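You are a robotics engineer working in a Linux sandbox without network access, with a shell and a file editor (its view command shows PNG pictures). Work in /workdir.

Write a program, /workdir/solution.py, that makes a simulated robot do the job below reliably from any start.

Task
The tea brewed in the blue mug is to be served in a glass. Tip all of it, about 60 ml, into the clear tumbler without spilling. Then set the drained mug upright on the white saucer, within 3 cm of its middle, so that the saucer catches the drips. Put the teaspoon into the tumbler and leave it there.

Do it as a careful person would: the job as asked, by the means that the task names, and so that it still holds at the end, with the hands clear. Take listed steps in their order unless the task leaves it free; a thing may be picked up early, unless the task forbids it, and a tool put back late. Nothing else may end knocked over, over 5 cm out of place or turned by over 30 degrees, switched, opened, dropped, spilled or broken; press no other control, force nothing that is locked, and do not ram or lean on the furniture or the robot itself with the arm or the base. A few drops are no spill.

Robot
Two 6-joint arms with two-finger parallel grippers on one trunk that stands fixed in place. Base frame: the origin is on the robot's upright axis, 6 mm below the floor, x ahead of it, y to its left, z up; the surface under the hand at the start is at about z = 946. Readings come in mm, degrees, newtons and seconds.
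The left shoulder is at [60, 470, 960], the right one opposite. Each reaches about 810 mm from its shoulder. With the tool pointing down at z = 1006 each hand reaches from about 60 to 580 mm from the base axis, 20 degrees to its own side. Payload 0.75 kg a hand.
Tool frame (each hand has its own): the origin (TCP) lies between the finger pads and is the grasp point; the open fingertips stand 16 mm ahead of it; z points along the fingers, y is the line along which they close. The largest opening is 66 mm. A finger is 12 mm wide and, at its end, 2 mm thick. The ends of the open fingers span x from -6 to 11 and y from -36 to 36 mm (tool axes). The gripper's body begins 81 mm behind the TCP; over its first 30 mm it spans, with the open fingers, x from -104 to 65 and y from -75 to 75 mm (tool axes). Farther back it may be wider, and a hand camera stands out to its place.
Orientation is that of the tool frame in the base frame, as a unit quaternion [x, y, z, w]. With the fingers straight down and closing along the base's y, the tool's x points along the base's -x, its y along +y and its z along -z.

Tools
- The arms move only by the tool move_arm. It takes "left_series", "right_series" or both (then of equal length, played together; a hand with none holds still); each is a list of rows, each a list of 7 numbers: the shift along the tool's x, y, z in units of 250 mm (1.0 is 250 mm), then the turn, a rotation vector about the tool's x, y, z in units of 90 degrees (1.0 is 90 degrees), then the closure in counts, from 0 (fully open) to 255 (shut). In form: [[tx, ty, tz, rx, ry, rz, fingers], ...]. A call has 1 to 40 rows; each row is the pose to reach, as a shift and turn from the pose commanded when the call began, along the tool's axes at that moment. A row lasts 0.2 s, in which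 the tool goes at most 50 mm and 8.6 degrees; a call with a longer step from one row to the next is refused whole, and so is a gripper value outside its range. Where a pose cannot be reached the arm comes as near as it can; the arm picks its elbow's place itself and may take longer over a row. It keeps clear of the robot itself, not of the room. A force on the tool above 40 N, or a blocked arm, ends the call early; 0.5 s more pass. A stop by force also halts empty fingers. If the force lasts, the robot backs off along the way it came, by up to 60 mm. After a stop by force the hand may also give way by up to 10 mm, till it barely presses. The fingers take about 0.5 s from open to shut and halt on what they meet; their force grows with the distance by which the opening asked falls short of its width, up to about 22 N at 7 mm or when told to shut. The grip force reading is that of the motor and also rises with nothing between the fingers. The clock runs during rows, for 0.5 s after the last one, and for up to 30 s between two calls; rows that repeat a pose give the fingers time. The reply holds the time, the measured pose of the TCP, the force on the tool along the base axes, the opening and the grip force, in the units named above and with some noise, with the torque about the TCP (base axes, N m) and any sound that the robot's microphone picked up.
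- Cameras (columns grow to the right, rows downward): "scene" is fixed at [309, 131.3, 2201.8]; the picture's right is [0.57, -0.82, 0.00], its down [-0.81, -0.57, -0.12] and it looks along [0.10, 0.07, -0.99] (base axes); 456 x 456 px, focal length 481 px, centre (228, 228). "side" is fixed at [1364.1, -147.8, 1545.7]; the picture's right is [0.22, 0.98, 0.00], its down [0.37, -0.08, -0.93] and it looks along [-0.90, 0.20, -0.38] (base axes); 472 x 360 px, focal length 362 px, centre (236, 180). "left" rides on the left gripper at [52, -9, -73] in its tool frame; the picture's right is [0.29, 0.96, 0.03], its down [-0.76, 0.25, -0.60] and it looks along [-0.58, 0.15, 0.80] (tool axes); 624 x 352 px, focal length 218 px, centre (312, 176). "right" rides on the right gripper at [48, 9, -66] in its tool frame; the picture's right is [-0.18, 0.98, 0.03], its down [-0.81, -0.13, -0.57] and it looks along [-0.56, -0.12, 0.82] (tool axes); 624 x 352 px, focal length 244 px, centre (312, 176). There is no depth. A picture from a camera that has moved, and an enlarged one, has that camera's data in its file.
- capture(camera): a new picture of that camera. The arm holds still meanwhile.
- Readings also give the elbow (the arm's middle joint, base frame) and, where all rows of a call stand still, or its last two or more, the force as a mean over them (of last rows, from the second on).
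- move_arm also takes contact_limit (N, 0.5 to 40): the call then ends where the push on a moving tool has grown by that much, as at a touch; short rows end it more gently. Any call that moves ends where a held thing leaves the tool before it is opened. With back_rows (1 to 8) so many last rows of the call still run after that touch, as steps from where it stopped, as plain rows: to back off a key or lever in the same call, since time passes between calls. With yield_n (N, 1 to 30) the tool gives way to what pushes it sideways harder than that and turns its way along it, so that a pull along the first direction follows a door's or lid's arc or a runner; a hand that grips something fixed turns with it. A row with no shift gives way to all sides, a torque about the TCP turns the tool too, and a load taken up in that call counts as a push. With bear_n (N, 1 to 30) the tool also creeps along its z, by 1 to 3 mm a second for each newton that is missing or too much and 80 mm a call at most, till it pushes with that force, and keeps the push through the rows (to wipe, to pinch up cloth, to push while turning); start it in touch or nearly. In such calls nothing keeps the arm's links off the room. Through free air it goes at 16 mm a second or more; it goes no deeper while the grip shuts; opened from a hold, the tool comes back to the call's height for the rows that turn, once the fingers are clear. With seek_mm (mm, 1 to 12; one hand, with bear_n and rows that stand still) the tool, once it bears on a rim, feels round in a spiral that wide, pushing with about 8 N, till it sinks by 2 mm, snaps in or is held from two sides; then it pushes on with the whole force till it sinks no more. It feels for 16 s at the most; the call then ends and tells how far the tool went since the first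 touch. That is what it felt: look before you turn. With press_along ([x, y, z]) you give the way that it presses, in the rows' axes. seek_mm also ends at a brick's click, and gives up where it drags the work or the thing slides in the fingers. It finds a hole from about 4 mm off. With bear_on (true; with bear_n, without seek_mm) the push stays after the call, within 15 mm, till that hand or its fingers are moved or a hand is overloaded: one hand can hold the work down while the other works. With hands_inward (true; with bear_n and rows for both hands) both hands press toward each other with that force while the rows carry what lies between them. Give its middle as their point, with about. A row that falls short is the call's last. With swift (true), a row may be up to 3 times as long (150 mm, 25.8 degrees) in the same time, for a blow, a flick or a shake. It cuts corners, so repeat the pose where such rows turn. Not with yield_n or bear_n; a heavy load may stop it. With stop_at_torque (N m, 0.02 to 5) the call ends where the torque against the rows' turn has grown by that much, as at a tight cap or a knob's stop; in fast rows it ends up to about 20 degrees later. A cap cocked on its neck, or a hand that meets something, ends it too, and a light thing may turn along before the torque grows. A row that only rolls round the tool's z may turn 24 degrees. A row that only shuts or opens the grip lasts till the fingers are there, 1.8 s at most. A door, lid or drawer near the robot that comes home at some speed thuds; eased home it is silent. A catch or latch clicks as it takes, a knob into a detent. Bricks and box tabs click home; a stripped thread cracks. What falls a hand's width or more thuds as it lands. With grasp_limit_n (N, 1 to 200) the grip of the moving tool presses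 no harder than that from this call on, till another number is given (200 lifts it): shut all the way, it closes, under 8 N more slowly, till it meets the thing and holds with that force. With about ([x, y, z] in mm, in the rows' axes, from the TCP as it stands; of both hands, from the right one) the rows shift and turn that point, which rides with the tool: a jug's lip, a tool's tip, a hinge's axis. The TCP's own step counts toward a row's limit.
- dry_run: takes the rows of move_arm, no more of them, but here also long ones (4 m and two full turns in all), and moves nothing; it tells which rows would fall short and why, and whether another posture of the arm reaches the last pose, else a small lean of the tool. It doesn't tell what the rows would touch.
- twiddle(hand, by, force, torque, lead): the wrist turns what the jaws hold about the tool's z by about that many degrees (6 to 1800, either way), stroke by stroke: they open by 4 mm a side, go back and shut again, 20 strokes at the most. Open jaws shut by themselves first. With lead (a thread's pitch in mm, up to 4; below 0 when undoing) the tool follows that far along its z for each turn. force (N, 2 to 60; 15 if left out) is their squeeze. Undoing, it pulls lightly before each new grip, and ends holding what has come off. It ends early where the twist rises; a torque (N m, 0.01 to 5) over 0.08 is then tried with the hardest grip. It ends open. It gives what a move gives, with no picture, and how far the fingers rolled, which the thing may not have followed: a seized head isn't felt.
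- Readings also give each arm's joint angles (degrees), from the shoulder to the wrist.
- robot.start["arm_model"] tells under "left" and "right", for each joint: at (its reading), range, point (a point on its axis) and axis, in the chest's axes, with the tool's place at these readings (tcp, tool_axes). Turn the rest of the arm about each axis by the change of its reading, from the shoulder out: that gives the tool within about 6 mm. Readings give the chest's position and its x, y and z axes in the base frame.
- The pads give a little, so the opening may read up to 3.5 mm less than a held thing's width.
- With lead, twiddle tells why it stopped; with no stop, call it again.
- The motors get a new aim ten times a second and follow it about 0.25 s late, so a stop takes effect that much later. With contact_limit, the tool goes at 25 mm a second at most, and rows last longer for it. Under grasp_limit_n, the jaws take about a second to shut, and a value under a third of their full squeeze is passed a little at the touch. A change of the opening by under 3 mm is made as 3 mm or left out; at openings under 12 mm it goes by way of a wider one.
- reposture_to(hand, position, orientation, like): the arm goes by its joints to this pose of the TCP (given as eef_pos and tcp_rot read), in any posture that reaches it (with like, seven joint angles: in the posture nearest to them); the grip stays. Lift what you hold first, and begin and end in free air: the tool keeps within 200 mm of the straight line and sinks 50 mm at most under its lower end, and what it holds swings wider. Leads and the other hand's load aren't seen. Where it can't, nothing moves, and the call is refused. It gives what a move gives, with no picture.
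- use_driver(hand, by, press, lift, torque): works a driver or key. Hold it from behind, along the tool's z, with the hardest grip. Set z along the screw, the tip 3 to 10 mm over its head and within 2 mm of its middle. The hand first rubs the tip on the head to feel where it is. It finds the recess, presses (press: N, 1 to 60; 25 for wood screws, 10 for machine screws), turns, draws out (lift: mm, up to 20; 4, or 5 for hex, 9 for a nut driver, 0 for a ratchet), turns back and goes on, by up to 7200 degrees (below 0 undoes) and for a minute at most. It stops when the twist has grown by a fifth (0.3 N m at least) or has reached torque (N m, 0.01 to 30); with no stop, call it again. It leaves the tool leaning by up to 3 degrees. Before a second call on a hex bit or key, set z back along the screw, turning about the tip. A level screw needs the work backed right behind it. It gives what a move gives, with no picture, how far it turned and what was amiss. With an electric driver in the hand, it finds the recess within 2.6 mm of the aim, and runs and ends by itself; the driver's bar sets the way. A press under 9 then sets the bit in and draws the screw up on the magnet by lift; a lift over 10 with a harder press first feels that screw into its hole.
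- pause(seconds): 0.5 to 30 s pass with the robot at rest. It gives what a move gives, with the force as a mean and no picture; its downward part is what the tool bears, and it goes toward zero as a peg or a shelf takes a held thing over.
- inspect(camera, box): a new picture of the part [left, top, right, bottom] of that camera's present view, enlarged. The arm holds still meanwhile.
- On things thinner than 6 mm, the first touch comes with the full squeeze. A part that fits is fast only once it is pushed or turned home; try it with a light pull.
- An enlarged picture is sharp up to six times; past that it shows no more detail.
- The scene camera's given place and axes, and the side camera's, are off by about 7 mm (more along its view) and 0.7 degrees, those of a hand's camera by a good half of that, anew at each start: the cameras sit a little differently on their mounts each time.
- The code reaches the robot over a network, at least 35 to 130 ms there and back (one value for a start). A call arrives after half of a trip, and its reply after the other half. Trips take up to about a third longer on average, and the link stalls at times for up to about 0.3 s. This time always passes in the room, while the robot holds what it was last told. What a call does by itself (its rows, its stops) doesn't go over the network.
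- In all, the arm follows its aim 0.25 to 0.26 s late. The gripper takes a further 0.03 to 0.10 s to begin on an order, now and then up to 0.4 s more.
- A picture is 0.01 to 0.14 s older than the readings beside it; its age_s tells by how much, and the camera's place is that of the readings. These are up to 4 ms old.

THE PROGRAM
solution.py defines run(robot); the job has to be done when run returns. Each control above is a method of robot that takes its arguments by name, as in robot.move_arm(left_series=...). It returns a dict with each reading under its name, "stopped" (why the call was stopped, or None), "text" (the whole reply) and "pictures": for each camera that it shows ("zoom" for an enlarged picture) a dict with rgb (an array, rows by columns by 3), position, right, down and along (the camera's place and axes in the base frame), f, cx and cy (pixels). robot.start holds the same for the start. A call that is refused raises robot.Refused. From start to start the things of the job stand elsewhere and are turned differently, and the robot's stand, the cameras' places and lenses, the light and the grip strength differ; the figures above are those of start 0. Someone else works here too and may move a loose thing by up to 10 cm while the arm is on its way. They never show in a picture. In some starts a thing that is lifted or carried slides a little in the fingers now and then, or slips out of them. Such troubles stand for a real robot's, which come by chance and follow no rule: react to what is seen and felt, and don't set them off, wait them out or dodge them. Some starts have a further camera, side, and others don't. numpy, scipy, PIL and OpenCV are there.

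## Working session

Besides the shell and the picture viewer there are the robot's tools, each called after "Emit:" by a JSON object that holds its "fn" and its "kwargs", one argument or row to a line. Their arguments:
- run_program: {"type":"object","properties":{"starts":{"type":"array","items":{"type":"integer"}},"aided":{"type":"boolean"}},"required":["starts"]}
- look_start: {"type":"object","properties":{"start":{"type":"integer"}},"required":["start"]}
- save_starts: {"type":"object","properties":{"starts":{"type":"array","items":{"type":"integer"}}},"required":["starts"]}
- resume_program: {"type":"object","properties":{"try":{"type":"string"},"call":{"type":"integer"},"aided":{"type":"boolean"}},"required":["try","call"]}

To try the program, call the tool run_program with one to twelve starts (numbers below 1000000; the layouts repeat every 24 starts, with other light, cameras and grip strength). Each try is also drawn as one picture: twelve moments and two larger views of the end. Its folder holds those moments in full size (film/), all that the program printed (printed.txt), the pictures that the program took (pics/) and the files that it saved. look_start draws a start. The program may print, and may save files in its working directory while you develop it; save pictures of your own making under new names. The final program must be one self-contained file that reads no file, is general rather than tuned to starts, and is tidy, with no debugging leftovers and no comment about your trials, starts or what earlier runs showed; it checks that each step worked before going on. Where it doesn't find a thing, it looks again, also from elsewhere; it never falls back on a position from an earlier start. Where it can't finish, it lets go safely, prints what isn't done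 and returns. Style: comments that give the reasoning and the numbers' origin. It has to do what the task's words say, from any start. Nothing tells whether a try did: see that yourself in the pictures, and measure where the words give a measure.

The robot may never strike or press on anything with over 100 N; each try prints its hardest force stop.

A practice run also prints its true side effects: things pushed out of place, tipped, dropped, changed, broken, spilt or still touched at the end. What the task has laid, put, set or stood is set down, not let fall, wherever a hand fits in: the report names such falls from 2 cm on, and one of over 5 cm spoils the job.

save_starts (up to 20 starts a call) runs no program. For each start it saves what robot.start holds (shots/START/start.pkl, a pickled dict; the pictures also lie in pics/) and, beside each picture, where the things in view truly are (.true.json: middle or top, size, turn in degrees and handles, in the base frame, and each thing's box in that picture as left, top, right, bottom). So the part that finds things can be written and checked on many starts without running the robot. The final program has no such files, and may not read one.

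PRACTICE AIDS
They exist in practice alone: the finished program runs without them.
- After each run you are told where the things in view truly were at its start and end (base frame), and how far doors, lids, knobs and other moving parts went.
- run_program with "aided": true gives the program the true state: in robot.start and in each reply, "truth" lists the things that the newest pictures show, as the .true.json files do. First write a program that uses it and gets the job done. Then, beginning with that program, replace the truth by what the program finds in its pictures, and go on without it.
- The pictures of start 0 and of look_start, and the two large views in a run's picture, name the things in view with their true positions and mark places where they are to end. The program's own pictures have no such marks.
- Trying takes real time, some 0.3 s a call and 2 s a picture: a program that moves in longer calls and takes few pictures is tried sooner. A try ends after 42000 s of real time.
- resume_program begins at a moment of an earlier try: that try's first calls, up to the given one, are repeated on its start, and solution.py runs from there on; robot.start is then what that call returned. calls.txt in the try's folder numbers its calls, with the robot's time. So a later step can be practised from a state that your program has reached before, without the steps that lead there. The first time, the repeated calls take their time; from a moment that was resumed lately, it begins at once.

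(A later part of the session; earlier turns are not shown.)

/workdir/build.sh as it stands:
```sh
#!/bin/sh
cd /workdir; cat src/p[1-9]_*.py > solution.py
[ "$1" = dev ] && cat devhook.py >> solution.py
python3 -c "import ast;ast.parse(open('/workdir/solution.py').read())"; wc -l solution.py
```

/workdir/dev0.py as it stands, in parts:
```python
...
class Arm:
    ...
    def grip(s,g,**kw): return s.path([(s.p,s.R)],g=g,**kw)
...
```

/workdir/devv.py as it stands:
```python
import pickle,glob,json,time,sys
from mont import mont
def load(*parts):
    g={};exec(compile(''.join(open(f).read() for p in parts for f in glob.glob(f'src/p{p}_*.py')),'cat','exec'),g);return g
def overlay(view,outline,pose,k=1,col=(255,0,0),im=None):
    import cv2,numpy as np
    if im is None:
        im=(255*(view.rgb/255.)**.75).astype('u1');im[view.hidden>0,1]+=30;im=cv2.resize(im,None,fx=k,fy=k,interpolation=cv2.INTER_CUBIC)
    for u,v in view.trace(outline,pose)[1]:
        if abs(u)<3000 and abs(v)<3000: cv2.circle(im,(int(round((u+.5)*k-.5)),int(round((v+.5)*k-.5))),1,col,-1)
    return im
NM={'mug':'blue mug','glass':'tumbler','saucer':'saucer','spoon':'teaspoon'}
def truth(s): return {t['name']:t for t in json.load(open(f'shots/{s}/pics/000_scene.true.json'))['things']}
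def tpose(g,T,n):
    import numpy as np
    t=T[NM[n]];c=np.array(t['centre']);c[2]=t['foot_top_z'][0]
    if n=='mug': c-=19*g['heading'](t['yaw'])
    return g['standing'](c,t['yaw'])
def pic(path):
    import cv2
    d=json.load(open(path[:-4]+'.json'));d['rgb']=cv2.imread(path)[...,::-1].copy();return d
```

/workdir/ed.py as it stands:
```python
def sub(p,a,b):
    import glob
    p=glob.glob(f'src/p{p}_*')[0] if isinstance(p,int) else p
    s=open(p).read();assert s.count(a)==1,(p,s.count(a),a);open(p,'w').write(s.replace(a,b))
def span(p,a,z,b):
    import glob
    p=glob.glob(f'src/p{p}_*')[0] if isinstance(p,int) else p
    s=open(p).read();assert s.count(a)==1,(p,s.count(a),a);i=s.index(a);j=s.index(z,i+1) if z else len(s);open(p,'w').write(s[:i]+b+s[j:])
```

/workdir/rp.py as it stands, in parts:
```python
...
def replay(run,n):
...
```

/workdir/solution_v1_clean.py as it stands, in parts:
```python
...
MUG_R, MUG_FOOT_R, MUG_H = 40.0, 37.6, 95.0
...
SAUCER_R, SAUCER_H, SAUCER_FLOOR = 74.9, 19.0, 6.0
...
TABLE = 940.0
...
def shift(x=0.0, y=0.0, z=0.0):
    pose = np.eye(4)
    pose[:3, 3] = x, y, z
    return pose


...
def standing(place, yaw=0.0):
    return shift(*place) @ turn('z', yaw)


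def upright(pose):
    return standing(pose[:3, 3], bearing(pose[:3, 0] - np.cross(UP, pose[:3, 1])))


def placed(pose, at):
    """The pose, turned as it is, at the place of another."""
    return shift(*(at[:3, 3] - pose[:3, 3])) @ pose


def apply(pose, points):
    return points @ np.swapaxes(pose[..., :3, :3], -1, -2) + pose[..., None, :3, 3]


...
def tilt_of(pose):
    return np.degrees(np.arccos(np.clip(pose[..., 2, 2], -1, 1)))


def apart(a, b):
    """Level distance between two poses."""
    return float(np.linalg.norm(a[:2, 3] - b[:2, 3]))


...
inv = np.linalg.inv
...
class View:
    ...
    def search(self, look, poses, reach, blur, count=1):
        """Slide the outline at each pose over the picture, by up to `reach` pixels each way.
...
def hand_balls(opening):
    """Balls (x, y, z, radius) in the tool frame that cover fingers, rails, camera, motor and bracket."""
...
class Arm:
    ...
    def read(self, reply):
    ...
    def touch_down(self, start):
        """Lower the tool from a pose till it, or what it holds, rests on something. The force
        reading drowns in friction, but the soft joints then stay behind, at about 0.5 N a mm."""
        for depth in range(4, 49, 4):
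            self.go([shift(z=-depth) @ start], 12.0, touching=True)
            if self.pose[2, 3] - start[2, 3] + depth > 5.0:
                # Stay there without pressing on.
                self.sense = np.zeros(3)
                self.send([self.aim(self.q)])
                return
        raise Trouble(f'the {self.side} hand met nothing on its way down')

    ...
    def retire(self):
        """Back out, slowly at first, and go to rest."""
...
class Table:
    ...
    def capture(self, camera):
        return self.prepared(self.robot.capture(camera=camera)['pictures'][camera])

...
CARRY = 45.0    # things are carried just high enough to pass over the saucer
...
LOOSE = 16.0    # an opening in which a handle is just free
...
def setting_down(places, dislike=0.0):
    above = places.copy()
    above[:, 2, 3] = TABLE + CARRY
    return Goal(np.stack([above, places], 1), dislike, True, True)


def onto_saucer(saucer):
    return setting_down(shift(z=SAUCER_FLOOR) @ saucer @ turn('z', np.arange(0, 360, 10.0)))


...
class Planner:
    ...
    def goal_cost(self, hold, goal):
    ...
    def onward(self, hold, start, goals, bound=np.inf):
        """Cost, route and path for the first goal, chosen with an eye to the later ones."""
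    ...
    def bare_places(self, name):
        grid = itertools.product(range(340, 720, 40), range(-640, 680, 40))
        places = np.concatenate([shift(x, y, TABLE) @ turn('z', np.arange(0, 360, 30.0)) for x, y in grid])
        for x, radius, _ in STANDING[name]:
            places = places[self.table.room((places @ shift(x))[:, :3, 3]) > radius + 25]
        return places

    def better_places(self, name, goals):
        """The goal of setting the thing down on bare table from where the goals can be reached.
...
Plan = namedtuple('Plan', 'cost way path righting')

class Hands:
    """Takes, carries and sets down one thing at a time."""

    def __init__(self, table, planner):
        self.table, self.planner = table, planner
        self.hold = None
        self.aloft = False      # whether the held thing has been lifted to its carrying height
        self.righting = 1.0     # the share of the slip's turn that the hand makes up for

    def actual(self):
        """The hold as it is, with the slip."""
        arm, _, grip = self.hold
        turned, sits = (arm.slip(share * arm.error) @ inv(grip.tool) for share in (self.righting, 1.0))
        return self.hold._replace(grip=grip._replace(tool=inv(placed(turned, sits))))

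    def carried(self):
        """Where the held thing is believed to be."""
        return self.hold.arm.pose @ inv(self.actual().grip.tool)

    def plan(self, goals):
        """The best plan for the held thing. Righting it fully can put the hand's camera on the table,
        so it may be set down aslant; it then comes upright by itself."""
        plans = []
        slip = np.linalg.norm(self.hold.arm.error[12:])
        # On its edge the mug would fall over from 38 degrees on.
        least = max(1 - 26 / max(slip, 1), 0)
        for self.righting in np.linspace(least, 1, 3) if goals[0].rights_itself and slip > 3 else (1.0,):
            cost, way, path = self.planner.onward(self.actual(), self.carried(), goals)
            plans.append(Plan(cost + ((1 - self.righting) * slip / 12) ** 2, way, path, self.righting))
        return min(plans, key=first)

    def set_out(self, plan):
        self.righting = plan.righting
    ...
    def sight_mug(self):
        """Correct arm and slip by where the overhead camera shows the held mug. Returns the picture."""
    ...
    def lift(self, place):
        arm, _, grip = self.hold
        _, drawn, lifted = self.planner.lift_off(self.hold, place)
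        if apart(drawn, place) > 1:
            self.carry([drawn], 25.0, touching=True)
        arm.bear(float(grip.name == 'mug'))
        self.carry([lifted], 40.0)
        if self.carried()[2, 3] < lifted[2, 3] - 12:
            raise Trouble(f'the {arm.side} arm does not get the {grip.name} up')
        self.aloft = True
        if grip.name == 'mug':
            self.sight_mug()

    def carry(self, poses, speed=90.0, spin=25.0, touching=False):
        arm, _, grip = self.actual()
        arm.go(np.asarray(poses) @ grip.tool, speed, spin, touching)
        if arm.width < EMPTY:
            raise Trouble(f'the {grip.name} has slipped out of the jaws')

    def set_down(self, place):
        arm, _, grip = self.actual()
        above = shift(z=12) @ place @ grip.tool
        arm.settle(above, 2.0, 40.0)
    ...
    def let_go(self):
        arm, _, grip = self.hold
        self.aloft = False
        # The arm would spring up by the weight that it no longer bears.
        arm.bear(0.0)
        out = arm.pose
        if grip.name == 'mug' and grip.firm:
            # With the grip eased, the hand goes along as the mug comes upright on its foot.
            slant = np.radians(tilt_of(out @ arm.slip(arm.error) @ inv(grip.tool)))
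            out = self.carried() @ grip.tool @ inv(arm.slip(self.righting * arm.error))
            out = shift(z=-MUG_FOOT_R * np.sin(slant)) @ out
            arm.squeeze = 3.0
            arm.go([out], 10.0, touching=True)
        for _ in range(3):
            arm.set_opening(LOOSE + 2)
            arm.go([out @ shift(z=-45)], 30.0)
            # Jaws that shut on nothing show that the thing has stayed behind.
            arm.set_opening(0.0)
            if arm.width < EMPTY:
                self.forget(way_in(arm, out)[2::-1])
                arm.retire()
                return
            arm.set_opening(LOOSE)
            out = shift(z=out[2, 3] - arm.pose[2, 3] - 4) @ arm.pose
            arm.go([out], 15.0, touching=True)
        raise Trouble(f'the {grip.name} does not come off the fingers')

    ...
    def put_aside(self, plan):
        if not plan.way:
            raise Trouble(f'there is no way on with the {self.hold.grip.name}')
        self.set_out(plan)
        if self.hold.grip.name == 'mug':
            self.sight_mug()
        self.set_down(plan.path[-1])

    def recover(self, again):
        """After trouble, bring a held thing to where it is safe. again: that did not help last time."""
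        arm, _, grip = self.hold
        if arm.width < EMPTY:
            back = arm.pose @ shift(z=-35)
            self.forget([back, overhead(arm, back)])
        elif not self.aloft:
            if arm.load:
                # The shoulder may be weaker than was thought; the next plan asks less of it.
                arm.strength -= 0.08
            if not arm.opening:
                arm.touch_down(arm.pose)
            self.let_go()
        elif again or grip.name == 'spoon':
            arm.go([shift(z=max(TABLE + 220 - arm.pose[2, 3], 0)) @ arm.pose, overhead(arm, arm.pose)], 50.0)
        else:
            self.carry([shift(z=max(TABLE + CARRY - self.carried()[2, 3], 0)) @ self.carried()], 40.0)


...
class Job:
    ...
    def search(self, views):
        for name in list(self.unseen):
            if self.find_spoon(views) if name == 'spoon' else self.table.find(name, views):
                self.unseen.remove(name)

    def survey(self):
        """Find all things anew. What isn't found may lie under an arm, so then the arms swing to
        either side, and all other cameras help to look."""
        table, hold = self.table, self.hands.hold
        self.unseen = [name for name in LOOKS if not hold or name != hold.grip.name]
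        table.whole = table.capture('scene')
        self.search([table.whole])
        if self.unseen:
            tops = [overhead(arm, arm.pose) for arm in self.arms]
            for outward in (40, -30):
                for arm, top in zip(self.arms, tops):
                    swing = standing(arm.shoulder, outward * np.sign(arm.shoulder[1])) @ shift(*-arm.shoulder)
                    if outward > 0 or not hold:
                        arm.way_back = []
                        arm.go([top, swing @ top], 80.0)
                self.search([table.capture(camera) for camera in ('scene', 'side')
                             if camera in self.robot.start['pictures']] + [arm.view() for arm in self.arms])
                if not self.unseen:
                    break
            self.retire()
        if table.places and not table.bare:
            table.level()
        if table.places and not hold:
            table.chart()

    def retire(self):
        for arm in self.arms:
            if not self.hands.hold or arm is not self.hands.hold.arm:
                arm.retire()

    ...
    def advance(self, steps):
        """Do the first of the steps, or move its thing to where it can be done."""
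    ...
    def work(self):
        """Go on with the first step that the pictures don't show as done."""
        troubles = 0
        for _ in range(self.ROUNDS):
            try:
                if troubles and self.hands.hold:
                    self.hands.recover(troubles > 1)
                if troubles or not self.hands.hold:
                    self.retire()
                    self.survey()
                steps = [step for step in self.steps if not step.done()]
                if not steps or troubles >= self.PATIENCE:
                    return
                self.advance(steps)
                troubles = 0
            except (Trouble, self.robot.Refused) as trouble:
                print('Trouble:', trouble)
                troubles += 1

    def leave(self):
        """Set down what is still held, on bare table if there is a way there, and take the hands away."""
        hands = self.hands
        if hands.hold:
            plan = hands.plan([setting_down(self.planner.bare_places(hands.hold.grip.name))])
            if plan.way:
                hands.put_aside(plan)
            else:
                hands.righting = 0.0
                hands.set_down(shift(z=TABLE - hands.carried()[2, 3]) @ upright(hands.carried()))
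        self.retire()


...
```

```bash
cd /workdir && cat rp.py; ls runs/041_start5035/p*.pkl; grep "HOLD\|best_hold" runs/041_start5035/log.txt; tail -32 runs/041_start5035/log.txt | cut -c1-160
```

```text
# replay a planner dump: from rp import *; T,PL,H=replay('027_start44',122)
from devv import *
G=load(1,2,3,4,5,6);globals().update(G)
np.set_printoptions(precision=1,suppress=True,linewidth=150)
def replay(run,n):
    d=pickle.load(open(f'runs/{run}/p{n:03d}.pkl','rb'))
    arms=[]
    for a in d['arms']:
        A=Arm.__new__(Arm);A.__dict__.update(a);arms.append(A)
    T=Table.__new__(Table);T.places=d['places'];T.others=d['others'];T.arms=arms
    p,f,c,dist=d['bare'];T.bare=View(np.zeros(dist.shape+(3,),'u1'),p,f,c),dist.astype('f4')
    PL=Planner(T,arms);H=Hands(T,PL);i,b,g=d['hold'];H.hold=Hold(arms[i],b,Grip(*g));H.aloft=True
    return T,PL,H
runs/041_start5035/p027.pkl
runs/041_start5035/p043.pkl
runs/041_start5035/p059.pkl
runs/041_start5035/p064.pkl
runs/041_start5035/p069.pkl
runs/041_start5035/p074.pkl
runs/041_start5035/p079.pkl
runs/041_start5035/p084.pkl
runs/041_start5035/p089.pkl
runs/041_start5035/p094.pkl
[  6    0.0] best_hold 1.43 right 1 mug p[69 8 44] z[-0.17 0.87 -0.46] x[-0.3 -0.48 -0.82] serves=True
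[  6    0.0] HOLD right 1 mug p[69 8 44] z[-0.17 0.87 -0.46] x[-0.3 -0.48 -0.82] serves=True
[ 94   97.0] CHECK tea_shows 0.38159990310668945
[ 94   97.0] == leave
[ 94   97.0] plan inf 0.15412419277788747 None
[ 94   97.0] == set_down
[ 95  104.2]    TRUTH blue mug [585, -661, 1007] -162 23 [943, 1070] [[536, -681, 1018]]
[ 95  104.2]  move r 25 at [544 -688 994] off [-1.4 -2.6 6.4 -0.6 -0.9 -0.3] q [-5 19 98 -77 58 132] w 6.5 
[ 96  105.0]    TRUTH blue mug [586, -661, 1006] -162 23 [944, 1069] [[536, -681, 1018]]
[ 96  105.0]  move r 1 at [544 -688 993] off [-0.9 -2.7 5.8 -0.8 -1.0 -0.5] q [-5 19 98 -77 58 133] w 6.5 
[ 97  105.8]    TRUTH blue mug [585, -656, 1004] -158 16 [945, 1064] [[537, -678, 1015]]
[ 97  105.8]  move r 1 at [545 -687 990] off [0 -1.2 2.3 -0.8 -1.0 -0.5] q [-5 19 98 -77 58 133] w 6.5 
[ 98  107.0]    TRUTH blue mug [583, -649, 1000] -153 5 [947, 1053] [[536, -674, 1011]]
[ 98  107.0]  move r 3 at [546 -686 985] off [0.5 0.1 1.9 -0.7 -1.3 -0.6] q [-5 20 98 -77 58 134] w 6.8 T
[ 99  108.2]    TRUTH blue mug [583, -648, 999] -152 3 [948, 1050] [[536, -673, 1009]]
[ 99  108.2]  move r 3 at [546 -686 983] off [1.3 -0.2 3.7 -0.8 -1.6 -0.7] q [-5 20 98 -78 58 135] w 7.0 T
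[100  109.6]    TRUTH blue mug [583, -648, 998] -152 2 [949, 1046] [[536, -674, 1006]]
[100  109.6]  move r 4 at [546 -686 980] off [1.3 -0.4 4.9 -0.7 -2.0 -0.8] q [-5 20 99 -79 57 136] w 7.4 T
[101  111.0]    TRUTH blue mug [583, -648, 997] -153 0 [949, 1044] [[535, -673, 1005]]
[101  111.0]  move r 4 at [546 -686 979] off [1.3 -0.1 7.4 -0.9 -2.3 -0.6] q [-5 20 99 -79 57 137] w 7.6 T
[102  111.8]    TRUTH blue mug [585, -649, 998] -153 2 [948, 1047] [[537, -673, 1007]]
[102  111.8] == let_go
[103  116.0]    TRUTH blue mug [572, -636, 997] -173 2 [948, 1046] [[518, -643, 1004]]
[103  116.0]  move r 18 at [530 -658 978] off [-0.1 -2.4 5.5 -0.5 -0.9 -0.2] q [-1 18 104 -81 60 143] w 7.6 T
[104  117.2]    TRUTH blue mug [573, -635, 997] -173 0 [949, 1044] [[520, -642, 1005]]
[104  117.2]  open 18.0 18.5
[105  119.4]    TRUTH blue mug [572, -633, 997] -176 0 [949, 1044] [[518, -637, 1005]]
[105  119.4]  move r 8 at [514 -618 991] off [-1.4 -0.3 -0.4 -0.2 -0.5 -0.2] q [5 14 107 -77 65 143] w 18.5 
[106  121.4]  open 0.0 0.0
[107  123.0]  move r 5 at [506 -596 1024] off [-0.6 -0.7 3.2 -0.2 -0.9 0.0] q [8 10 106 -74 69 138] w 0.0 
[108  125.6]  move r 10 at [508 -595 1180] off [1.5 0.4 0 -0.2 -0.4 0.5] q [8 4 83 -65 80 110] w 0.0 
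[109  127.2]  open 66.0 65.9
[110  129.3]  swing r at [299 -471 1158] off [-1.4 -0.8 1.0 -0.1 -0.6 -0.3] q [3 -20 90 -1 111 5]
[110  129.3] END
```

```bash
cd /workdir && cat > t29.py <<'E'
from rp import *
for n in (43,64):
  T,PL,H=replay('041_start5035',n)
  goal=onto_saucer(T.places['saucer']);B=setting_down(PL.bare_places('mug'))
  for r in (1,.57,.15,0,-.2):
    H.righting=r;h=H.actual()
    tool=standing([0,0,0])@h.grip.tool;hand=hand_balls(LOOSE);body=hand[:,3]>12
    z=(apply(tool,hand[:,:3])[:,2]-hand[:,3])
    print(n,r,'z',tool[:3,2].round(2).tolist(),'floor',z[body].min().round(1),hand[body][z[body].argmin()],'saucer',PL.goal_cost(h,goal).min(),'bare',PL.goal_cost(h,B).min())
  tool=H.hold.grip.tool;print('nominal',(apply(tool,hand[:,:3])[:,2]-hand[:,3])[body].min())
E
python3 t29.py
```

```text
43 1 z [0.08, 1.0, -0.02] floor -29.1 [ 55. -14. -81.  16.] saucer inf bare inf
43 0.57 z [-0.03, 0.98, -0.21] floor -13.0 [ 55. -14. -81.  16.] saucer inf bare inf
43 0.15 z [-0.13, 0.91, -0.39] floor 1.6 [ 55. -14. -81.  16.] saucer inf bare inf
43 0 z [-0.17, 0.87, -0.46] floor 6.4 [ 55. -14. -81.  16.] saucer inf bare 5.924260892349375
43 -0.2 z [-0.2, 0.82, -0.54] floor 12.4 [ 55. -14. -81.  16.] saucer 15.088821703250519 bare 0.5637597171155835
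nominal 14.566669299354906
64 1 z [0.08, 1.0, -0.02] floor -29.1 [ 55. -14. -81.  16.] saucer inf bare inf
64 0.57 z [-0.03, 0.98, -0.21] floor -13.0 [ 55. -14. -81.  16.] saucer inf bare inf
64 0.15 z [-0.13, 0.91, -0.39] floor 1.6 [ 55. -14. -81.  16.] saucer inf bare inf
64 0 z [-0.17, 0.87, -0.46] floor 6.4 [ 55. -14. -81.  16.] saucer inf bare 5.924260892349375
64 -0.2 z [-0.2, 0.82, -0.54] floor 12.4 [ 55. -14. -81.  16.] saucer 15.088855539840475 bare 0.5637597171155835
nominal 14.566669299354906
```

```bash
cd /workdir && python3 - <<'E'
import glob,re
n=0;e=0;f=0
for d in sorted(glob.glob('runs/0[234]*/log.txt')):
    if d<'runs/022': continue
    L=open(d).read().splitlines()
    if not any('== pour' in l for l in L): continue
    n+=1;poured=False;cur=None;ev=[];mx=0
    for l in L:
        if 'CHECK tea_shows' in l and cur=='pour': poured=True
        if '== pour' in l: cur='pour'
        if ' HOLD ' in l:
            cur='mug' if 'mug' in l else 'spoon'
            if cur=='mug':
                if poured: ev.append('E'+('h' if 'True' in l else 'w'));e+=1
                else: f+=1
        if ('left the tool' in l or 'slipped out' in l) and 'TROUBLE' in l and cur!='spoon': ev.append('DROP')
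        m=re.search(r'slip \[(.*?)\]',l)
        if m and cur!='spoon': mx=max(mx,sum(float(x)**2 for x in m.group(1).split()[3:])**.5)
    if ev or mx>24: print(d[5:-8],ev,round(mx),end='; ')
print('\n',n,e,f)
E
```

```text
022_start0 ['DROP'] 23; 022_start6 [] 26; 023_start13 ['DROP'] 16; 023_start3 ['DROP'] 19; 023_start5 ['DROP', 'DROP'] 17; 023_start7 [] 31; 023_start8 [] 39; 025_start20 ['Eh', 'Eh'] 13; 026_start6 [] 25; 035_start31 [] 26; 035_start33 [] 29; 035_start36 ['Eh'] 16; 035_start44 ['Eh', 'Eh'] 23; 035_start47 ['Eh', 'Eh'] 36; 035_start60 ['Eh'] 13; 035_start68 ['Eh', 'Eh'] 37; 036_start102 [] 28; 036_start97 [] 27; 037_start108 ['Eh'] 28; 037_start116 ['Eh', 'Eh'] 36; 038_start129 [] 25; 041_start5028 ['Eh'] 21; 041_start5035 [] 34; 
 91 14 103
```

```bash
cd /workdir && cat > solution.py <<'E'
def run(robot):
    def show(o):
        print(o['clock'],o['right_grip_width'],o['right_grasp_force'],o['right_eef_pos'],o['right_tcp_rot'],[(t['centre'],t['yaw'],t['tilt'],t['foot_top_z'],t['handles']) for t in o.get('truth') or [] if t['name']=='blue mug'])
    print(sorted(robot.start), list(robot.start['pictures']))
    show(robot.start)
    for k in range(3):
        robot.pause(seconds=2);show(robot.capture(camera='right'))
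E
```

```text
(no output)
```

Emit:
{"fn": "resume_program", "kwargs": {
  "try": "040_start5028",
  "call": 151,
  "aided": true
}}

```text
start 5028: the program crashed; ended at 194 s after 2 calls; force stops 0; side effects: blue mug is still touched; picture: runs/042_start5028/film.png
truly, at the start (base frame, mm): blue mug middle [695.0, -179.0, 991.0], turned -94.0 degrees; tumbler middle [620.0, 87.0, 990.0], turned 73.0 degrees; saucer middle [413.0, -181.0, 954.0], turned 109.0 degrees; teaspoon middle [472.0, 152.0, 951.0], turned 86.0 degrees; bamboo trivet middle [459.0, -568.0, 948.0], turned -65.0 degrees; milk jug middle [649.0, 586.0, 994.0], turned 61.0 degrees
truly, at the end (base frame, mm): blue mug middle [440.0, -6.0, 1029.0], turned -114.0 degrees; tumbler middle [620.0, 87.0, 990.0], turned 73.0 degrees; saucer middle [413.0, -181.0, 954.0], turned 109.0 degrees; teaspoon middle [472.0, 152.0, 951.0], turned 86.0 degrees; milk jug middle [649.0, 586.0, 994.0], turned 61.0 degrees
truly, parts that move: near cable flap turns from 0 (shut) to 100 (open) degrees: -0 at the start, -0 to -0 on the way, -0 at the end; far cable flap turns from 0 (shut) to 100 (open) degrees: -0 at the start, -0 to -0 on the way, -0 at the end
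['5.18 times; it has an f, cx and cy of its own', 'arm_model', 'chest axes', 'chest position', 'clock', 'left_eef_pos', 'left_elbow', 'left_ft_force', 'left_ft_torque', 'left_grasp_force', 'left_grip_width', 'left_joint angles', 'left_tcp_rot', 'pictures', 'right_eef_pos', 'right_elbow', 'right_ft_force', 'right_ft_torque', 'right_grasp_force', 'right_grip_width', 'right_joint angles', 'right_tcp_rot', 'stopped', 'text', 'truth'] ['zoom']
191.3 9.1 21.9 [415.3, -57.9, 1027.7] [0.36, 0.814, 0.063, 0.452] [([440.0, -6.0, 1028.0], -114.0, 28, [959.0, 1098.0], [[422.0, -54.0, 1046.0]])]
Traceback (most recent call last):
  File "solution.py", line 7, in run
    robot.pause(seconds=2);show(robot.capture(camera='right'))
                           ~~~~^^^^^^^^^^^^^^^^^^^^^^^^^^^^^^^
  File "solution.py", line 3, in show
    print(o['clock'],o['right_grip_width'],o['right_grasp_force'],o['right_eef_pos'],o['right_tcp_rot'],[(t['centre'],t['yaw'],t['tilt'],t['foot_top_z'],t['handles']) for t in o.get('truth') or [] if t['name']=='blue mug'])
          ~^^^^^^^^^
KeyError: 'clock'
```

```bash
cd /workdir && cat > solution.py <<'E'
import numpy as np
from scipy.spatial.transform import Rotation as R
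def run(robot):
    def show(o):
        c=robot.capture(camera='right')
        t=[t for t in c.get('truth') or [] if t['name']=='blue mug']
        rel=t and R.from_quat(o['right_tcp_rot']).inv().apply(np.subtract(t[0]['handles'][0],o['right_eef_pos'])).round().tolist()
        print(o['clock'],o['right_grip_width'],o['right_grasp_force'],rel,[(t['yaw'],t['tilt']) for t in t],o['stopped'])
    o=robot.start;show(o)
    for k in range(2):
        o=robot.pause(seconds=2);show(o)
    d=R.from_quat(o['right_tcp_rot']).inv().apply([0,-14,1.5])/250
    for k in range(12):
        o=robot.move_arm(right_series=[[*d,0,0,0,255]]);show(o)
        if o['stopped']: break
E
```

```text
(no output)
```

Emit:
{"fn": "resume_program", "kwargs": {
  "try": "040_start5028",
  "call": 151,
  "aided": true
}}

```text
start 5028: the program ran to its end; ended at 208 s after 29 calls; force stops 0; side effects: blue mug tipped; blue mug is still touched; picture: runs/043_start5028/film.png
truly, at the start (base frame, mm): blue mug middle [695.0, -179.0, 991.0], turned -94.0 degrees; tumbler middle [620.0, 87.0, 990.0], turned 73.0 degrees; saucer middle [413.0, -181.0, 954.0], turned 109.0 degrees; teaspoon middle [472.0, 152.0, 951.0], turned 86.0 degrees; bamboo trivet middle [459.0, -568.0, 948.0], turned -65.0 degrees; milk jug middle [649.0, 586.0, 994.0], turned 61.0 degrees
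truly, at the end (base frame, mm): blue mug middle [451.0, -180.0, 1039.0], turned -126.0 degrees; tumbler middle [620.0, 87.0, 990.0], turned 73.0 degrees; saucer middle [413.0, -181.0, 954.0], turned 109.0 degrees; teaspoon middle [472.0, 152.0, 951.0], turned 86.0 degrees; bamboo trivet middle [459.0, -568.0, 948.0], turned -65.0 degrees; milk jug middle [649.0, 586.0, 994.0], turned 61.0 degrees
191.3 9.1 21.9 [-12.0, 14.0, -6.0] [(-114.0, 28)] None
194.0 9.1 22.0 [-12.0, 14.0, -6.0] [(-114.0, 28)] None
196.8 9.1 22.1 [-12.0, 14.0, -6.0] [(-114.0, 28)] None
197.7 9.1 22.2 [-12.0, 14.0, -5.0] [(-114.0, 28)] None
198.7 9.1 21.8 [-13.0, 14.0, -5.0] [(-114.0, 28)] None
199.6 9.1 22.0 [-12.0, 15.0, -5.0] [(-114.0, 28)] None
200.6 9.1 21.8 [-12.0, 19.0, -5.0] [(-117.0, 38)] None
201.5 10.6 22.0 [-14.0, 15.0, -1.0] [(-126.0, 53)] None
202.4 10.6 22.0 [-13.0, 15.0, -1.0] [(-126.0, 53)] None
203.4 10.6 21.9 [-13.0, 16.0, -0.0] [(-126.0, 53)] None
204.3 10.6 22.3 [-13.0, 16.0, -0.0] [(-126.0, 53)] None
205.3 10.6 22.3 [-14.0, 16.0, 0.0] [(-126.0, 53)] None
206.2 10.6 22.1 [-14.0, 16.0, 0.0] [(-126.0, 53)] None
207.2 10.6 22.0 [-14.0, 17.0, 1.0] [(-126.0, 53)] None
208.2 10.6 22.0 [-14.0, 16.0, 1.0] [(-126.0, 53)] None
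```

```bash
cd /workdir && sed -i 's/apply(\[0,-14,1.5\])/apply([12,0,6])/' solution.py
```

```text
(no output)
```

Emit:
{"fn": "resume_program", "kwargs": {
  "try": "040_start5028",
  "call": 151,
  "aided": true
}}

```text
start 5028: the program ran to its end; ended at 208 s after 29 calls; force stops 0; side effects: blue mug tipped; blue mug is still touched; picture: runs/044_start5028/film.png
truly, at the start (base frame, mm): blue mug middle [695.0, -179.0, 991.0], turned -94.0 degrees; tumbler middle [620.0, 87.0, 990.0], turned 73.0 degrees; saucer middle [413.0, -181.0, 954.0], turned 109.0 degrees; teaspoon middle [472.0, 152.0, 951.0], turned 86.0 degrees; bamboo trivet middle [459.0, -568.0, 948.0], turned -65.0 degrees; milk jug middle [649.0, 586.0, 994.0], turned 61.0 degrees
truly, at the end (base frame, mm): blue mug middle [557.0, -56.0, 1041.0], turned -173.0 degrees; tumbler middle [620.0, 87.0, 990.0], turned 73.0 degrees; saucer middle [413.0, -181.0, 954.0], turned 109.0 degrees; teaspoon middle [472.0, 152.0, 951.0], turned 86.0 degrees; near cable flap middle [877.0, -52.0, 941.0], turned to -0.0 degrees (shut 0.0, open 100.0); milk jug middle [649.0, 586.0, 994.0], turned 61.0 degrees
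truly, parts that move: near cable flap turns from 0 (shut) to 100 (open) degrees: -0 at the start, -0 to -0 on the way, -0 at the end
191.3 9.1 21.9 [-12.0, 14.0, -6.0] [(-114.0, 28)] None
194.0 9.1 22.0 [-12.0, 14.0, -6.0] [(-114.0, 28)] None
196.8 9.1 22.1 [-12.0, 14.0, -6.0] [(-114.0, 28)] None
197.7 9.1 22.2 [-12.0, 14.0, -6.0] [(-115.0, 28)] None
198.7 9.1 21.8 [-13.0, 14.0, -6.0] [(-115.0, 27)] None
199.6 17.3 6.8 [-5.0, 10.0, 11.0] [(-175.0, 72)] None
200.6 14.1 21.8 [-4.0, 10.0, 11.0] [(-170.0, 74)] None
201.5 14.1 22.0 [-4.0, 9.0, 10.0] [(-170.0, 74)] None
202.5 14.1 22.0 [-4.0, 8.0, 10.0] [(-171.0, 74)] None
203.4 14.1 21.9 [-4.0, 8.0, 10.0] [(-171.0, 74)] None
204.4 14.1 22.7 [-4.0, 8.0, 10.0] [(-171.0, 74)] None
205.3 14.1 22.2 [-4.0, 5.0, 10.0] [(-171.0, 74)] None
206.3 14.1 22.0 [-7.0, 3.0, 8.0] [(-171.0, 75)] None
207.2 14.1 22.4 [-4.0, 2.0, 11.0] [(-172.0, 75)] None
208.2 14.1 22.3 [-4.0, 2.0, 11.0] [(-173.0, 75)] None
```

```bash
cd /workdir && for r in 035_start47 037_start116 035_start44 035_start68; do echo "# $r"; sed -n '/== pour/,$p' runs/$r/log.txt | grep "plan \|HOLD\|best_hold\|== put_a\|== stand\|find mug\|find saucer\|TROUBLE\|slip \[" | sed 's/learn.*slip/slip/; s/ x\[.*//' | awk '/slip/{last=$0;next}{if(last)print last;last="";print}' | sed '/spoon/,$d' | cut -c14-110 | tr '\n' ';' ; echo; done
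```

```text
# 035_start47
  slip [-1.8 -0.7 4.8 -1.2 34.1 -9.3] sc 6.0;plan inf 0.264740960110574 None;plan 10.43 0.264740960110574 (1, '[700 -440 940]');== put_aside;  slip [-1.9 -0.7 5.0 -1.7 34.7 -9.4] sc 5.5;find saucer ('[386.7 -296.4 940.0]', '0.0', 'above', '-6.8');find mug ('[693.5 -433.7 940.0]', '-143.0', 'above', '-2.3');best_hold 0.63 right 1 mug p[69 8 44] z[-0.17 0.87 -0.46];HOLD right 1 mug p[69 8 44] z[-0.17 0.87 -0.46];TROUBLE in confirm the mug is no longer where it was;find saucer ('[386.7 -296.5 940.0]', '0.0', 'above', '-6.7');find mug ('[627.3 -418.3 940.0]', '-138.3', 'above', '-1.5');best_hold 1.47 right 1 mug p[68 8 43] z[-0.2 0.82 -0.54];HOLD right 1 mug p[68 8 43] z[-0.2 0.82 -0.54];  slip [-0.6 0 0.7 0.1 4.4 -0.9] sc 4.7;plan 0.42 1.0 (1, '[387 -296 946]');== stand_on_saucer;  slip [-1.2 0 2.0 2.4 13.4 -3.7] sc 5.5;find saucer ('[386.6 -296.5 940.0]', '0.0', 'above', '-4.7');find mug ('[389.1 -296.2 946.0]', '-119.1', 'above', '-0.4');best_hold inf None;
# 037_start116
  slip [-0.8 0 7.6 10.2 29.3 -7.9] sc 6.7;TROUBLE in pour the mug has slid too far in the fingers to be tipped this way;find saucer ('[537.1 -189.2 940.0]', '0.0', 'above', '0.0');plan 7.26 1.0 (1, '[542 1 1122]');plan 11.85 0.1864366300451672 (1, '[420 240 940]');  slip [-2.6 0.9 8.6 5.9 34.2 -8.7] sc 7.6;plan inf 0.27248634444619835 None;plan 14.32 0.27248634444619835 (2, '[380 240 940]');== put_aside;  slip [-2.8 0.7 9.0 5.6 34.9 -8.7] sc 7.4;find saucer ('[537.1 -189.2 940.0]', '0.0', 'above', '0.1');find mug ('[378.0 236.2 940.0]', '-53.0', 'above', '2.9');best_hold 6.37 right 1 mug p[69 8 44] z[-0.17 0.87 -0.46];best_hold 1.7 left 1 mug p[68 8 43] z[-0.2 0.82 -0.54];HOLD left 1 mug p[68 8 43] z[-0.2 0.82 -0.54];  slip [-1.0 0 2.5 -2.3 10.3 -9.6] sc 5.7;plan inf 0.0 None;plan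 1.38 0.5 (1, '[420 0 940]');== put_aside;  slip [-1.7 0 3.6 -2.9 9.2 -11.1] sc 5.8;find saucer ('[537.1 -189.2 940.0]', '0.0', 'above', '0.2');find mug ('[421.7 -1.3 940.0]', '-115.2', 'above', '4.4');best_hold 0.56 right 1 mug p[69 8 44] z[-0.17 0.87 -0.46];HOLD right 1 mug p[69 8 44] z[-0.17 0.87 -0.46];  slip [-0.5 -0.1 1.4 6.1 9.3 -1.4] sc 6.3;plan 1.11 0.0 (1, '[537 -189 946]');== stand_on_saucer;  slip [-0.8 -0.1 1.3 4.2 19.5 -2.4] sc 5.2;find saucer ('[537.1 -189.2 940.0]', '0.0', 'above', '1.3');find mug ('[536.0 -188.9 946.0]', '-117.0', 'above', '5.4');
# 035_start44
  slip [0.4 -0.1 -1.5 -12.2 18.4 -6.5] sc 6.4;plan inf 0.0 None;plan 10.17 0.0 (1, '[420 200 940]');== put_aside;  slip [0.3 -0.1 -1.3 -12.0 18.5 -6.5] sc 6.4;find saucer ('[517.4 -185.6 940.0]', '0.0', 'above', '1.4');find mug ('[416.3 206.4 940.0]', '-172.7', 'above', '1.1');best_hold 8.77 right 1 mug p[69 -8 44] z[-0.17 -0.87 -0.46];best_hold 1.52 left 1 mug p[68 8 43] z[-0.2 0.82 -0.54];HOLD left 1 mug p[68 8 43] z[-0.2 0.82 -0.54];  slip [-0.4 0 1.4 1.5 9.9 -5.1] sc 5.4;plan inf 0.0 None;plan 1.4 0.5 (1, '[420 0 940]');== put_aside;  slip [-0.7 0 1.8 1.0 10.3 -5.4] sc 6.0;find saucer ('[517.4 -185.6 940.0]', '0.0', 'above', '1.4');find mug ('[421.0 -0.9 940.0]', '-176.8', 'above', '4.3');best_hold 0.55 right 1 mug p[69 -8 44] z[-0.17 -0.87 -0.46];HOLD right 1 mug p[69 -8 44] z[-0.17 -0.87 -0.46];  slip [-0.8 0 1.0 1.6 6.9 -0.7] sc 5.0;plan 1.03 0.0 (1, '[517 -186 946]');== stand_on_saucer;  slip [-0.9 0 0.6 2.7 7.9 -0.3] sc 4.8;find saucer ('[517.4 -185.6 940.0]', '0.0', 'above', '2.7');find mug ('[516.7 -183.0 946.0]', '177.8', 'above', '5.8');
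# 035_start68
  slip [-1.6 0.2 7.2 2.5 30.6 -9.8] sc 6.2;TROUBLE in carry the left arm cannot go that way;find saucer ('[538.9 -175.6 940.0]', '0.0', 'above', '0.2');plan 4.56 1.0 (1, '[544 15 1122]');plan 12.04 0.19312946463530156 (1, '[380 240 940]');  slip [-2.3 0.4 6.4 5.2 35.1 -10.2] sc 6.6;plan inf 0.2957179128524462 None;plan 36.9 0.2957179128524462 (2, '[460 240 940]');== put_aside;  slip [-1.7 0.8 7.7 4.0 31.1 -7.3] sc 6.7;find saucer ('[538.9 -175.7 940.0]', '0.0', 'above', '0.1');find mug ('[450 240.2 940.0]', '-109.7', 'above', '2.0');best_hold inf None;best_hold 1.49 left 1 mug p[68 8 43] z[-0.2 0.82 -0.54];HOLD left 1 mug p[68 8 43] z[-0.2 0.82 -0.54];  slip [-0.6 0 1.8 0.4 4.8 -2.3] sc 5.6;plan inf 0.0 None;plan 1.07 0.5 (1, '[420 0 940]');== put_aside;  slip [-0.8 -0.1 1.8 2.8 11.5 -3.5] sc 6.8;find saucer ('[538.9 -175.7 940.0]', '0.0', 'above', '0.1');find mug ('[418.5 -1.0 940.0]', '-117.1', 'above', '2.7');best_hold 0.55 right 1 mug p[69 8 44] z[-0.17 0.87 -0.46];HOLD right 1 mug p[69 8 44] z[-0.17 0.87 -0.46];  slip [-0.2 0 -0.2 -0.6 3.9 1.5] sc 6.3;plan 0.65 0.5 (1, '[539 -176 946]');== stand_on_saucer;  slip [-0.5 0 -0.4 -1.1 4.2 1.3] sc 5.2;find saucer ('[538.8 -175.7 940.0]', '0.0', 'above', '1.8');find mug ('[539.2 -173.5 946.0]', '-121.0', 'above', '4.6');
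```

```bash
cd /workdir && cat > t30.py <<'E'
from rp import *
import glob
for run in '041_start5035 035_start47 037_start116 035_start44 035_start68 035_start33 036_start102 037_start108 036_start97'.split():
  k=0
  for f in sorted(glob.glob(f'runs/{run}/p*.pkl')):
    d=pickle.load(open(f,'rb'))
    if not d['drained'] or d['hold'][2][0]!='mug' or k>=1+('5035' in run): continue
    k+=1
    T,PL,H=replay(run,int(f[-7:-4]));g=[onto_saucer(T.places['saucer'])]
    a=H.plan(g);b=H.plan([PL.better_places('mug',g)]) if a.cost>3 else a
    print(f[5:],'slip %.0f'%np.linalg.norm(H.hold.arm.error[12:]),*['| %.1f r%.2f %s'%(p.cost,p.righting,p.way and p.path[-1][:3,3].round()) for p in(a,b)])
E
python3 t30.py; PYTHONPATH=. python3 - <<'E'
from ed import *
span(6,"        plans = []\n","        return min(plans, key=first)","""        plans = []
        slip = max(np.linalg.norm(self.hold.arm.error[12:]), 1.0)
        # On its edge the mug would fall over from 38 degrees on, so more than 26 are a last resort.
        slants = {*np.linspace(0, min(slip, 26), 3), min(slip, 33)} if goals[0].rights_itself and slip > 3 else {0.0}
        for slant in slants:
            self.righting = 1 - slant / slip
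            raised = goals[0]._replace(paths=shift(z=edge_drop(slant)) @ goals[0].paths)
            cost, way, path = self.planner.onward(self.actual(), self.carried(), [raised] + goals[1:])
            plans.append(Plan(cost + (slant / 12) ** 2 + max(slant - 26, 0), way, path, self.righting))
""")
sub(6,"""class Hands:
""",'''def edge_drop(slant):
    """How far the edge of the mug's foot hangs below its middle at that slant."""
    return MUG_FOOT_R * np.sin(np.radians(slant))


class Hands:
''')
sub(6,"""            slant = np.radians(tilt_of(out @ arm.slip(arm.error) @ inv(grip.tool)))
            out = self.carried() @ grip.tool @ inv(arm.slip(self.righting * arm.error))
            out = shift(z=-MUG_FOOT_R * np.sin(slant)) @ out
""","""            drop = edge_drop(tilt_of(out @ arm.slip(arm.error) @ inv(grip.tool)))
            out = shift(z=-drop) @ self.carried() @ grip.tool @ inv(arm.slip(self.righting * arm.error))
""")
sub(6,"""        if grip.name == 'mug':
            self.sight_mug()

    def carry(""",'''        if grip.name == 'mug':
            self.sight_mug()
            self.clear_saucer()

    def clear_saucer(self):
        """Raise a mug that is low, or hangs aslant, till it can pass over the saucer."""
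        pose = self.carried()
        lowest = pose[2, 3] - edge_drop(tilt_of(pose)) - TABLE
        if lowest < SAUCER_H + 10:
            self.carry([shift(z=CARRY - lowest) @ pose], 40.0)

    def carry(''')
sub(6,"""            self.carry([shift(z=max(TABLE + CARRY - self.carried()[2, 3], 0)) @ self.carried()], 40.0)
""","""            self.clear_saucer()
""")
sub(6,"""    def recover(self, again):
""",'''    def put_anywhere(self):
        """Set the held thing down on bare table. If no way there has the planner's margins, it goes
        over the other things to the nearest such place, with the hand slanted as it took it."""
        places = self.planner.bare_places(self.hold.grip.name)
        plan = self.plan([setting_down(places)])
        if not plan.way:
            self.righting = 0.0
            below = shift(z=TABLE - self.carried()[2, 3]) @ upright(self.carried())
            place = placed(below, min(places, key=lambda place: apart(place, below), default=below))
            high = shift(z=MUG_H + CARRY)
            plan = Plan(np.inf, [high @ below, high @ place, shift(z=CARRY) @ place], [place], 0.0)
        self.put_aside(plan)

    def recover(self, again):
''')
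sub(6,"""                self.advance(steps)
""","""                if troubles > 2 and self.hands.hold:
                    # This grip leads nowhere; a new one may.
                    self.hands.put_anywhere()
                else:
                    self.advance(steps)
""")
span(6,'        """Set down what is still held, on bare',"        self.retire()\n\n\ndef run",'''        """Set down what is still held, and take the hands away."""
        if self.hands.hold:
            self.hands.put_anywhere()
''')
sub(3,"range(4, 49, 4)","range(4, 57, 4)")
E
./build.sh dev; python3 t30.py
```

```text
041_start5035/p043.pkl slip 31 | inf r0.15 None | inf r0.15 None
041_start5035/p059.pkl slip 31 | inf r0.15 None | inf r0.15 None
035_start47/p043.pkl slip 35 | inf r0.26 None | 10.4 r0.26 [ 700. -440.  940.]
037_start116/p106.pkl slip 36 | inf r0.27 None | 14.3 r0.27 [380. 240. 940.]
035_start44/p087.pkl slip 23 | inf r0.00 None | 10.2 r0.00 [420. 200. 940.]
035_start68/p104.pkl slip 37 | inf r0.30 None | 36.9 r0.30 [460. 240. 940.]
035_start33/p044.pkl slip 29 | 6.5 r0.10 [ 442. -136.  946.] | 6.3 r0.10 [ 620. -240.  940.]
036_start102/p129.pkl slip 22 | 4.6 r0.00 [ 388. -558.  946.] | 4.5 r0.00 [ 660. -320.  940.]
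037_start108/p087.pkl slip 28 | 14.3 r0.53 [ 411. -188.  946.] | 5.6 r0.06 [380.  40. 940.]
036_start97/p091.pkl slip 24 | 5.6 r0.00 [367. -47. 946.] | 5.1 r0.00 [380. 320. 940.]
1922 solution.py
041_start5035/p043.pkl slip 31 | 7.3 r0.15 [ 403. -199.  962.] | 5.6 r0.15 [ 540. -360.  956.]
041_start5035/p059.pkl slip 31 | 7.7 r0.15 [ 403. -199.  962.] | 5.9 r0.15 [ 580. -400.  956.]
035_start47/p043.pkl slip 35 | 5.6 r0.26 [ 387. -296.  962.] | 5.6 r0.26 [ 540. -160.  956.]
037_start116/p106.pkl slip 36 | inf r1.00 None | 11.5 r0.27 [380. 240. 956.]
035_start44/p087.pkl slip 23 | inf r1.00 None | 6.9 r0.50 [420. 200. 947.]
035_start68/p104.pkl slip 37 | inf r1.00 None | 31.7 r0.30 [500. 240. 956.]
035_start33/p044.pkl slip 29 | 4.2 r0.55 [ 442. -136.  954.] | 4.0 r0.55 [ 660. -240.  948.]
036_start102/p129.pkl slip 22 | 3.6 r0.00 [ 388. -558.  960.] | 4.3 r0.00 [ 660. -320.  954.]
037_start108/p087.pkl slip 28 | 4.0 r0.53 [ 411. -188.  954.] | 5.5 r0.06 [380.  40. 956.]
036_start97/p091.pkl slip 24 | 4.1 r0.00 [367. -47. 961.] | 4.9 r0.00 [380. 320. 955.]
```

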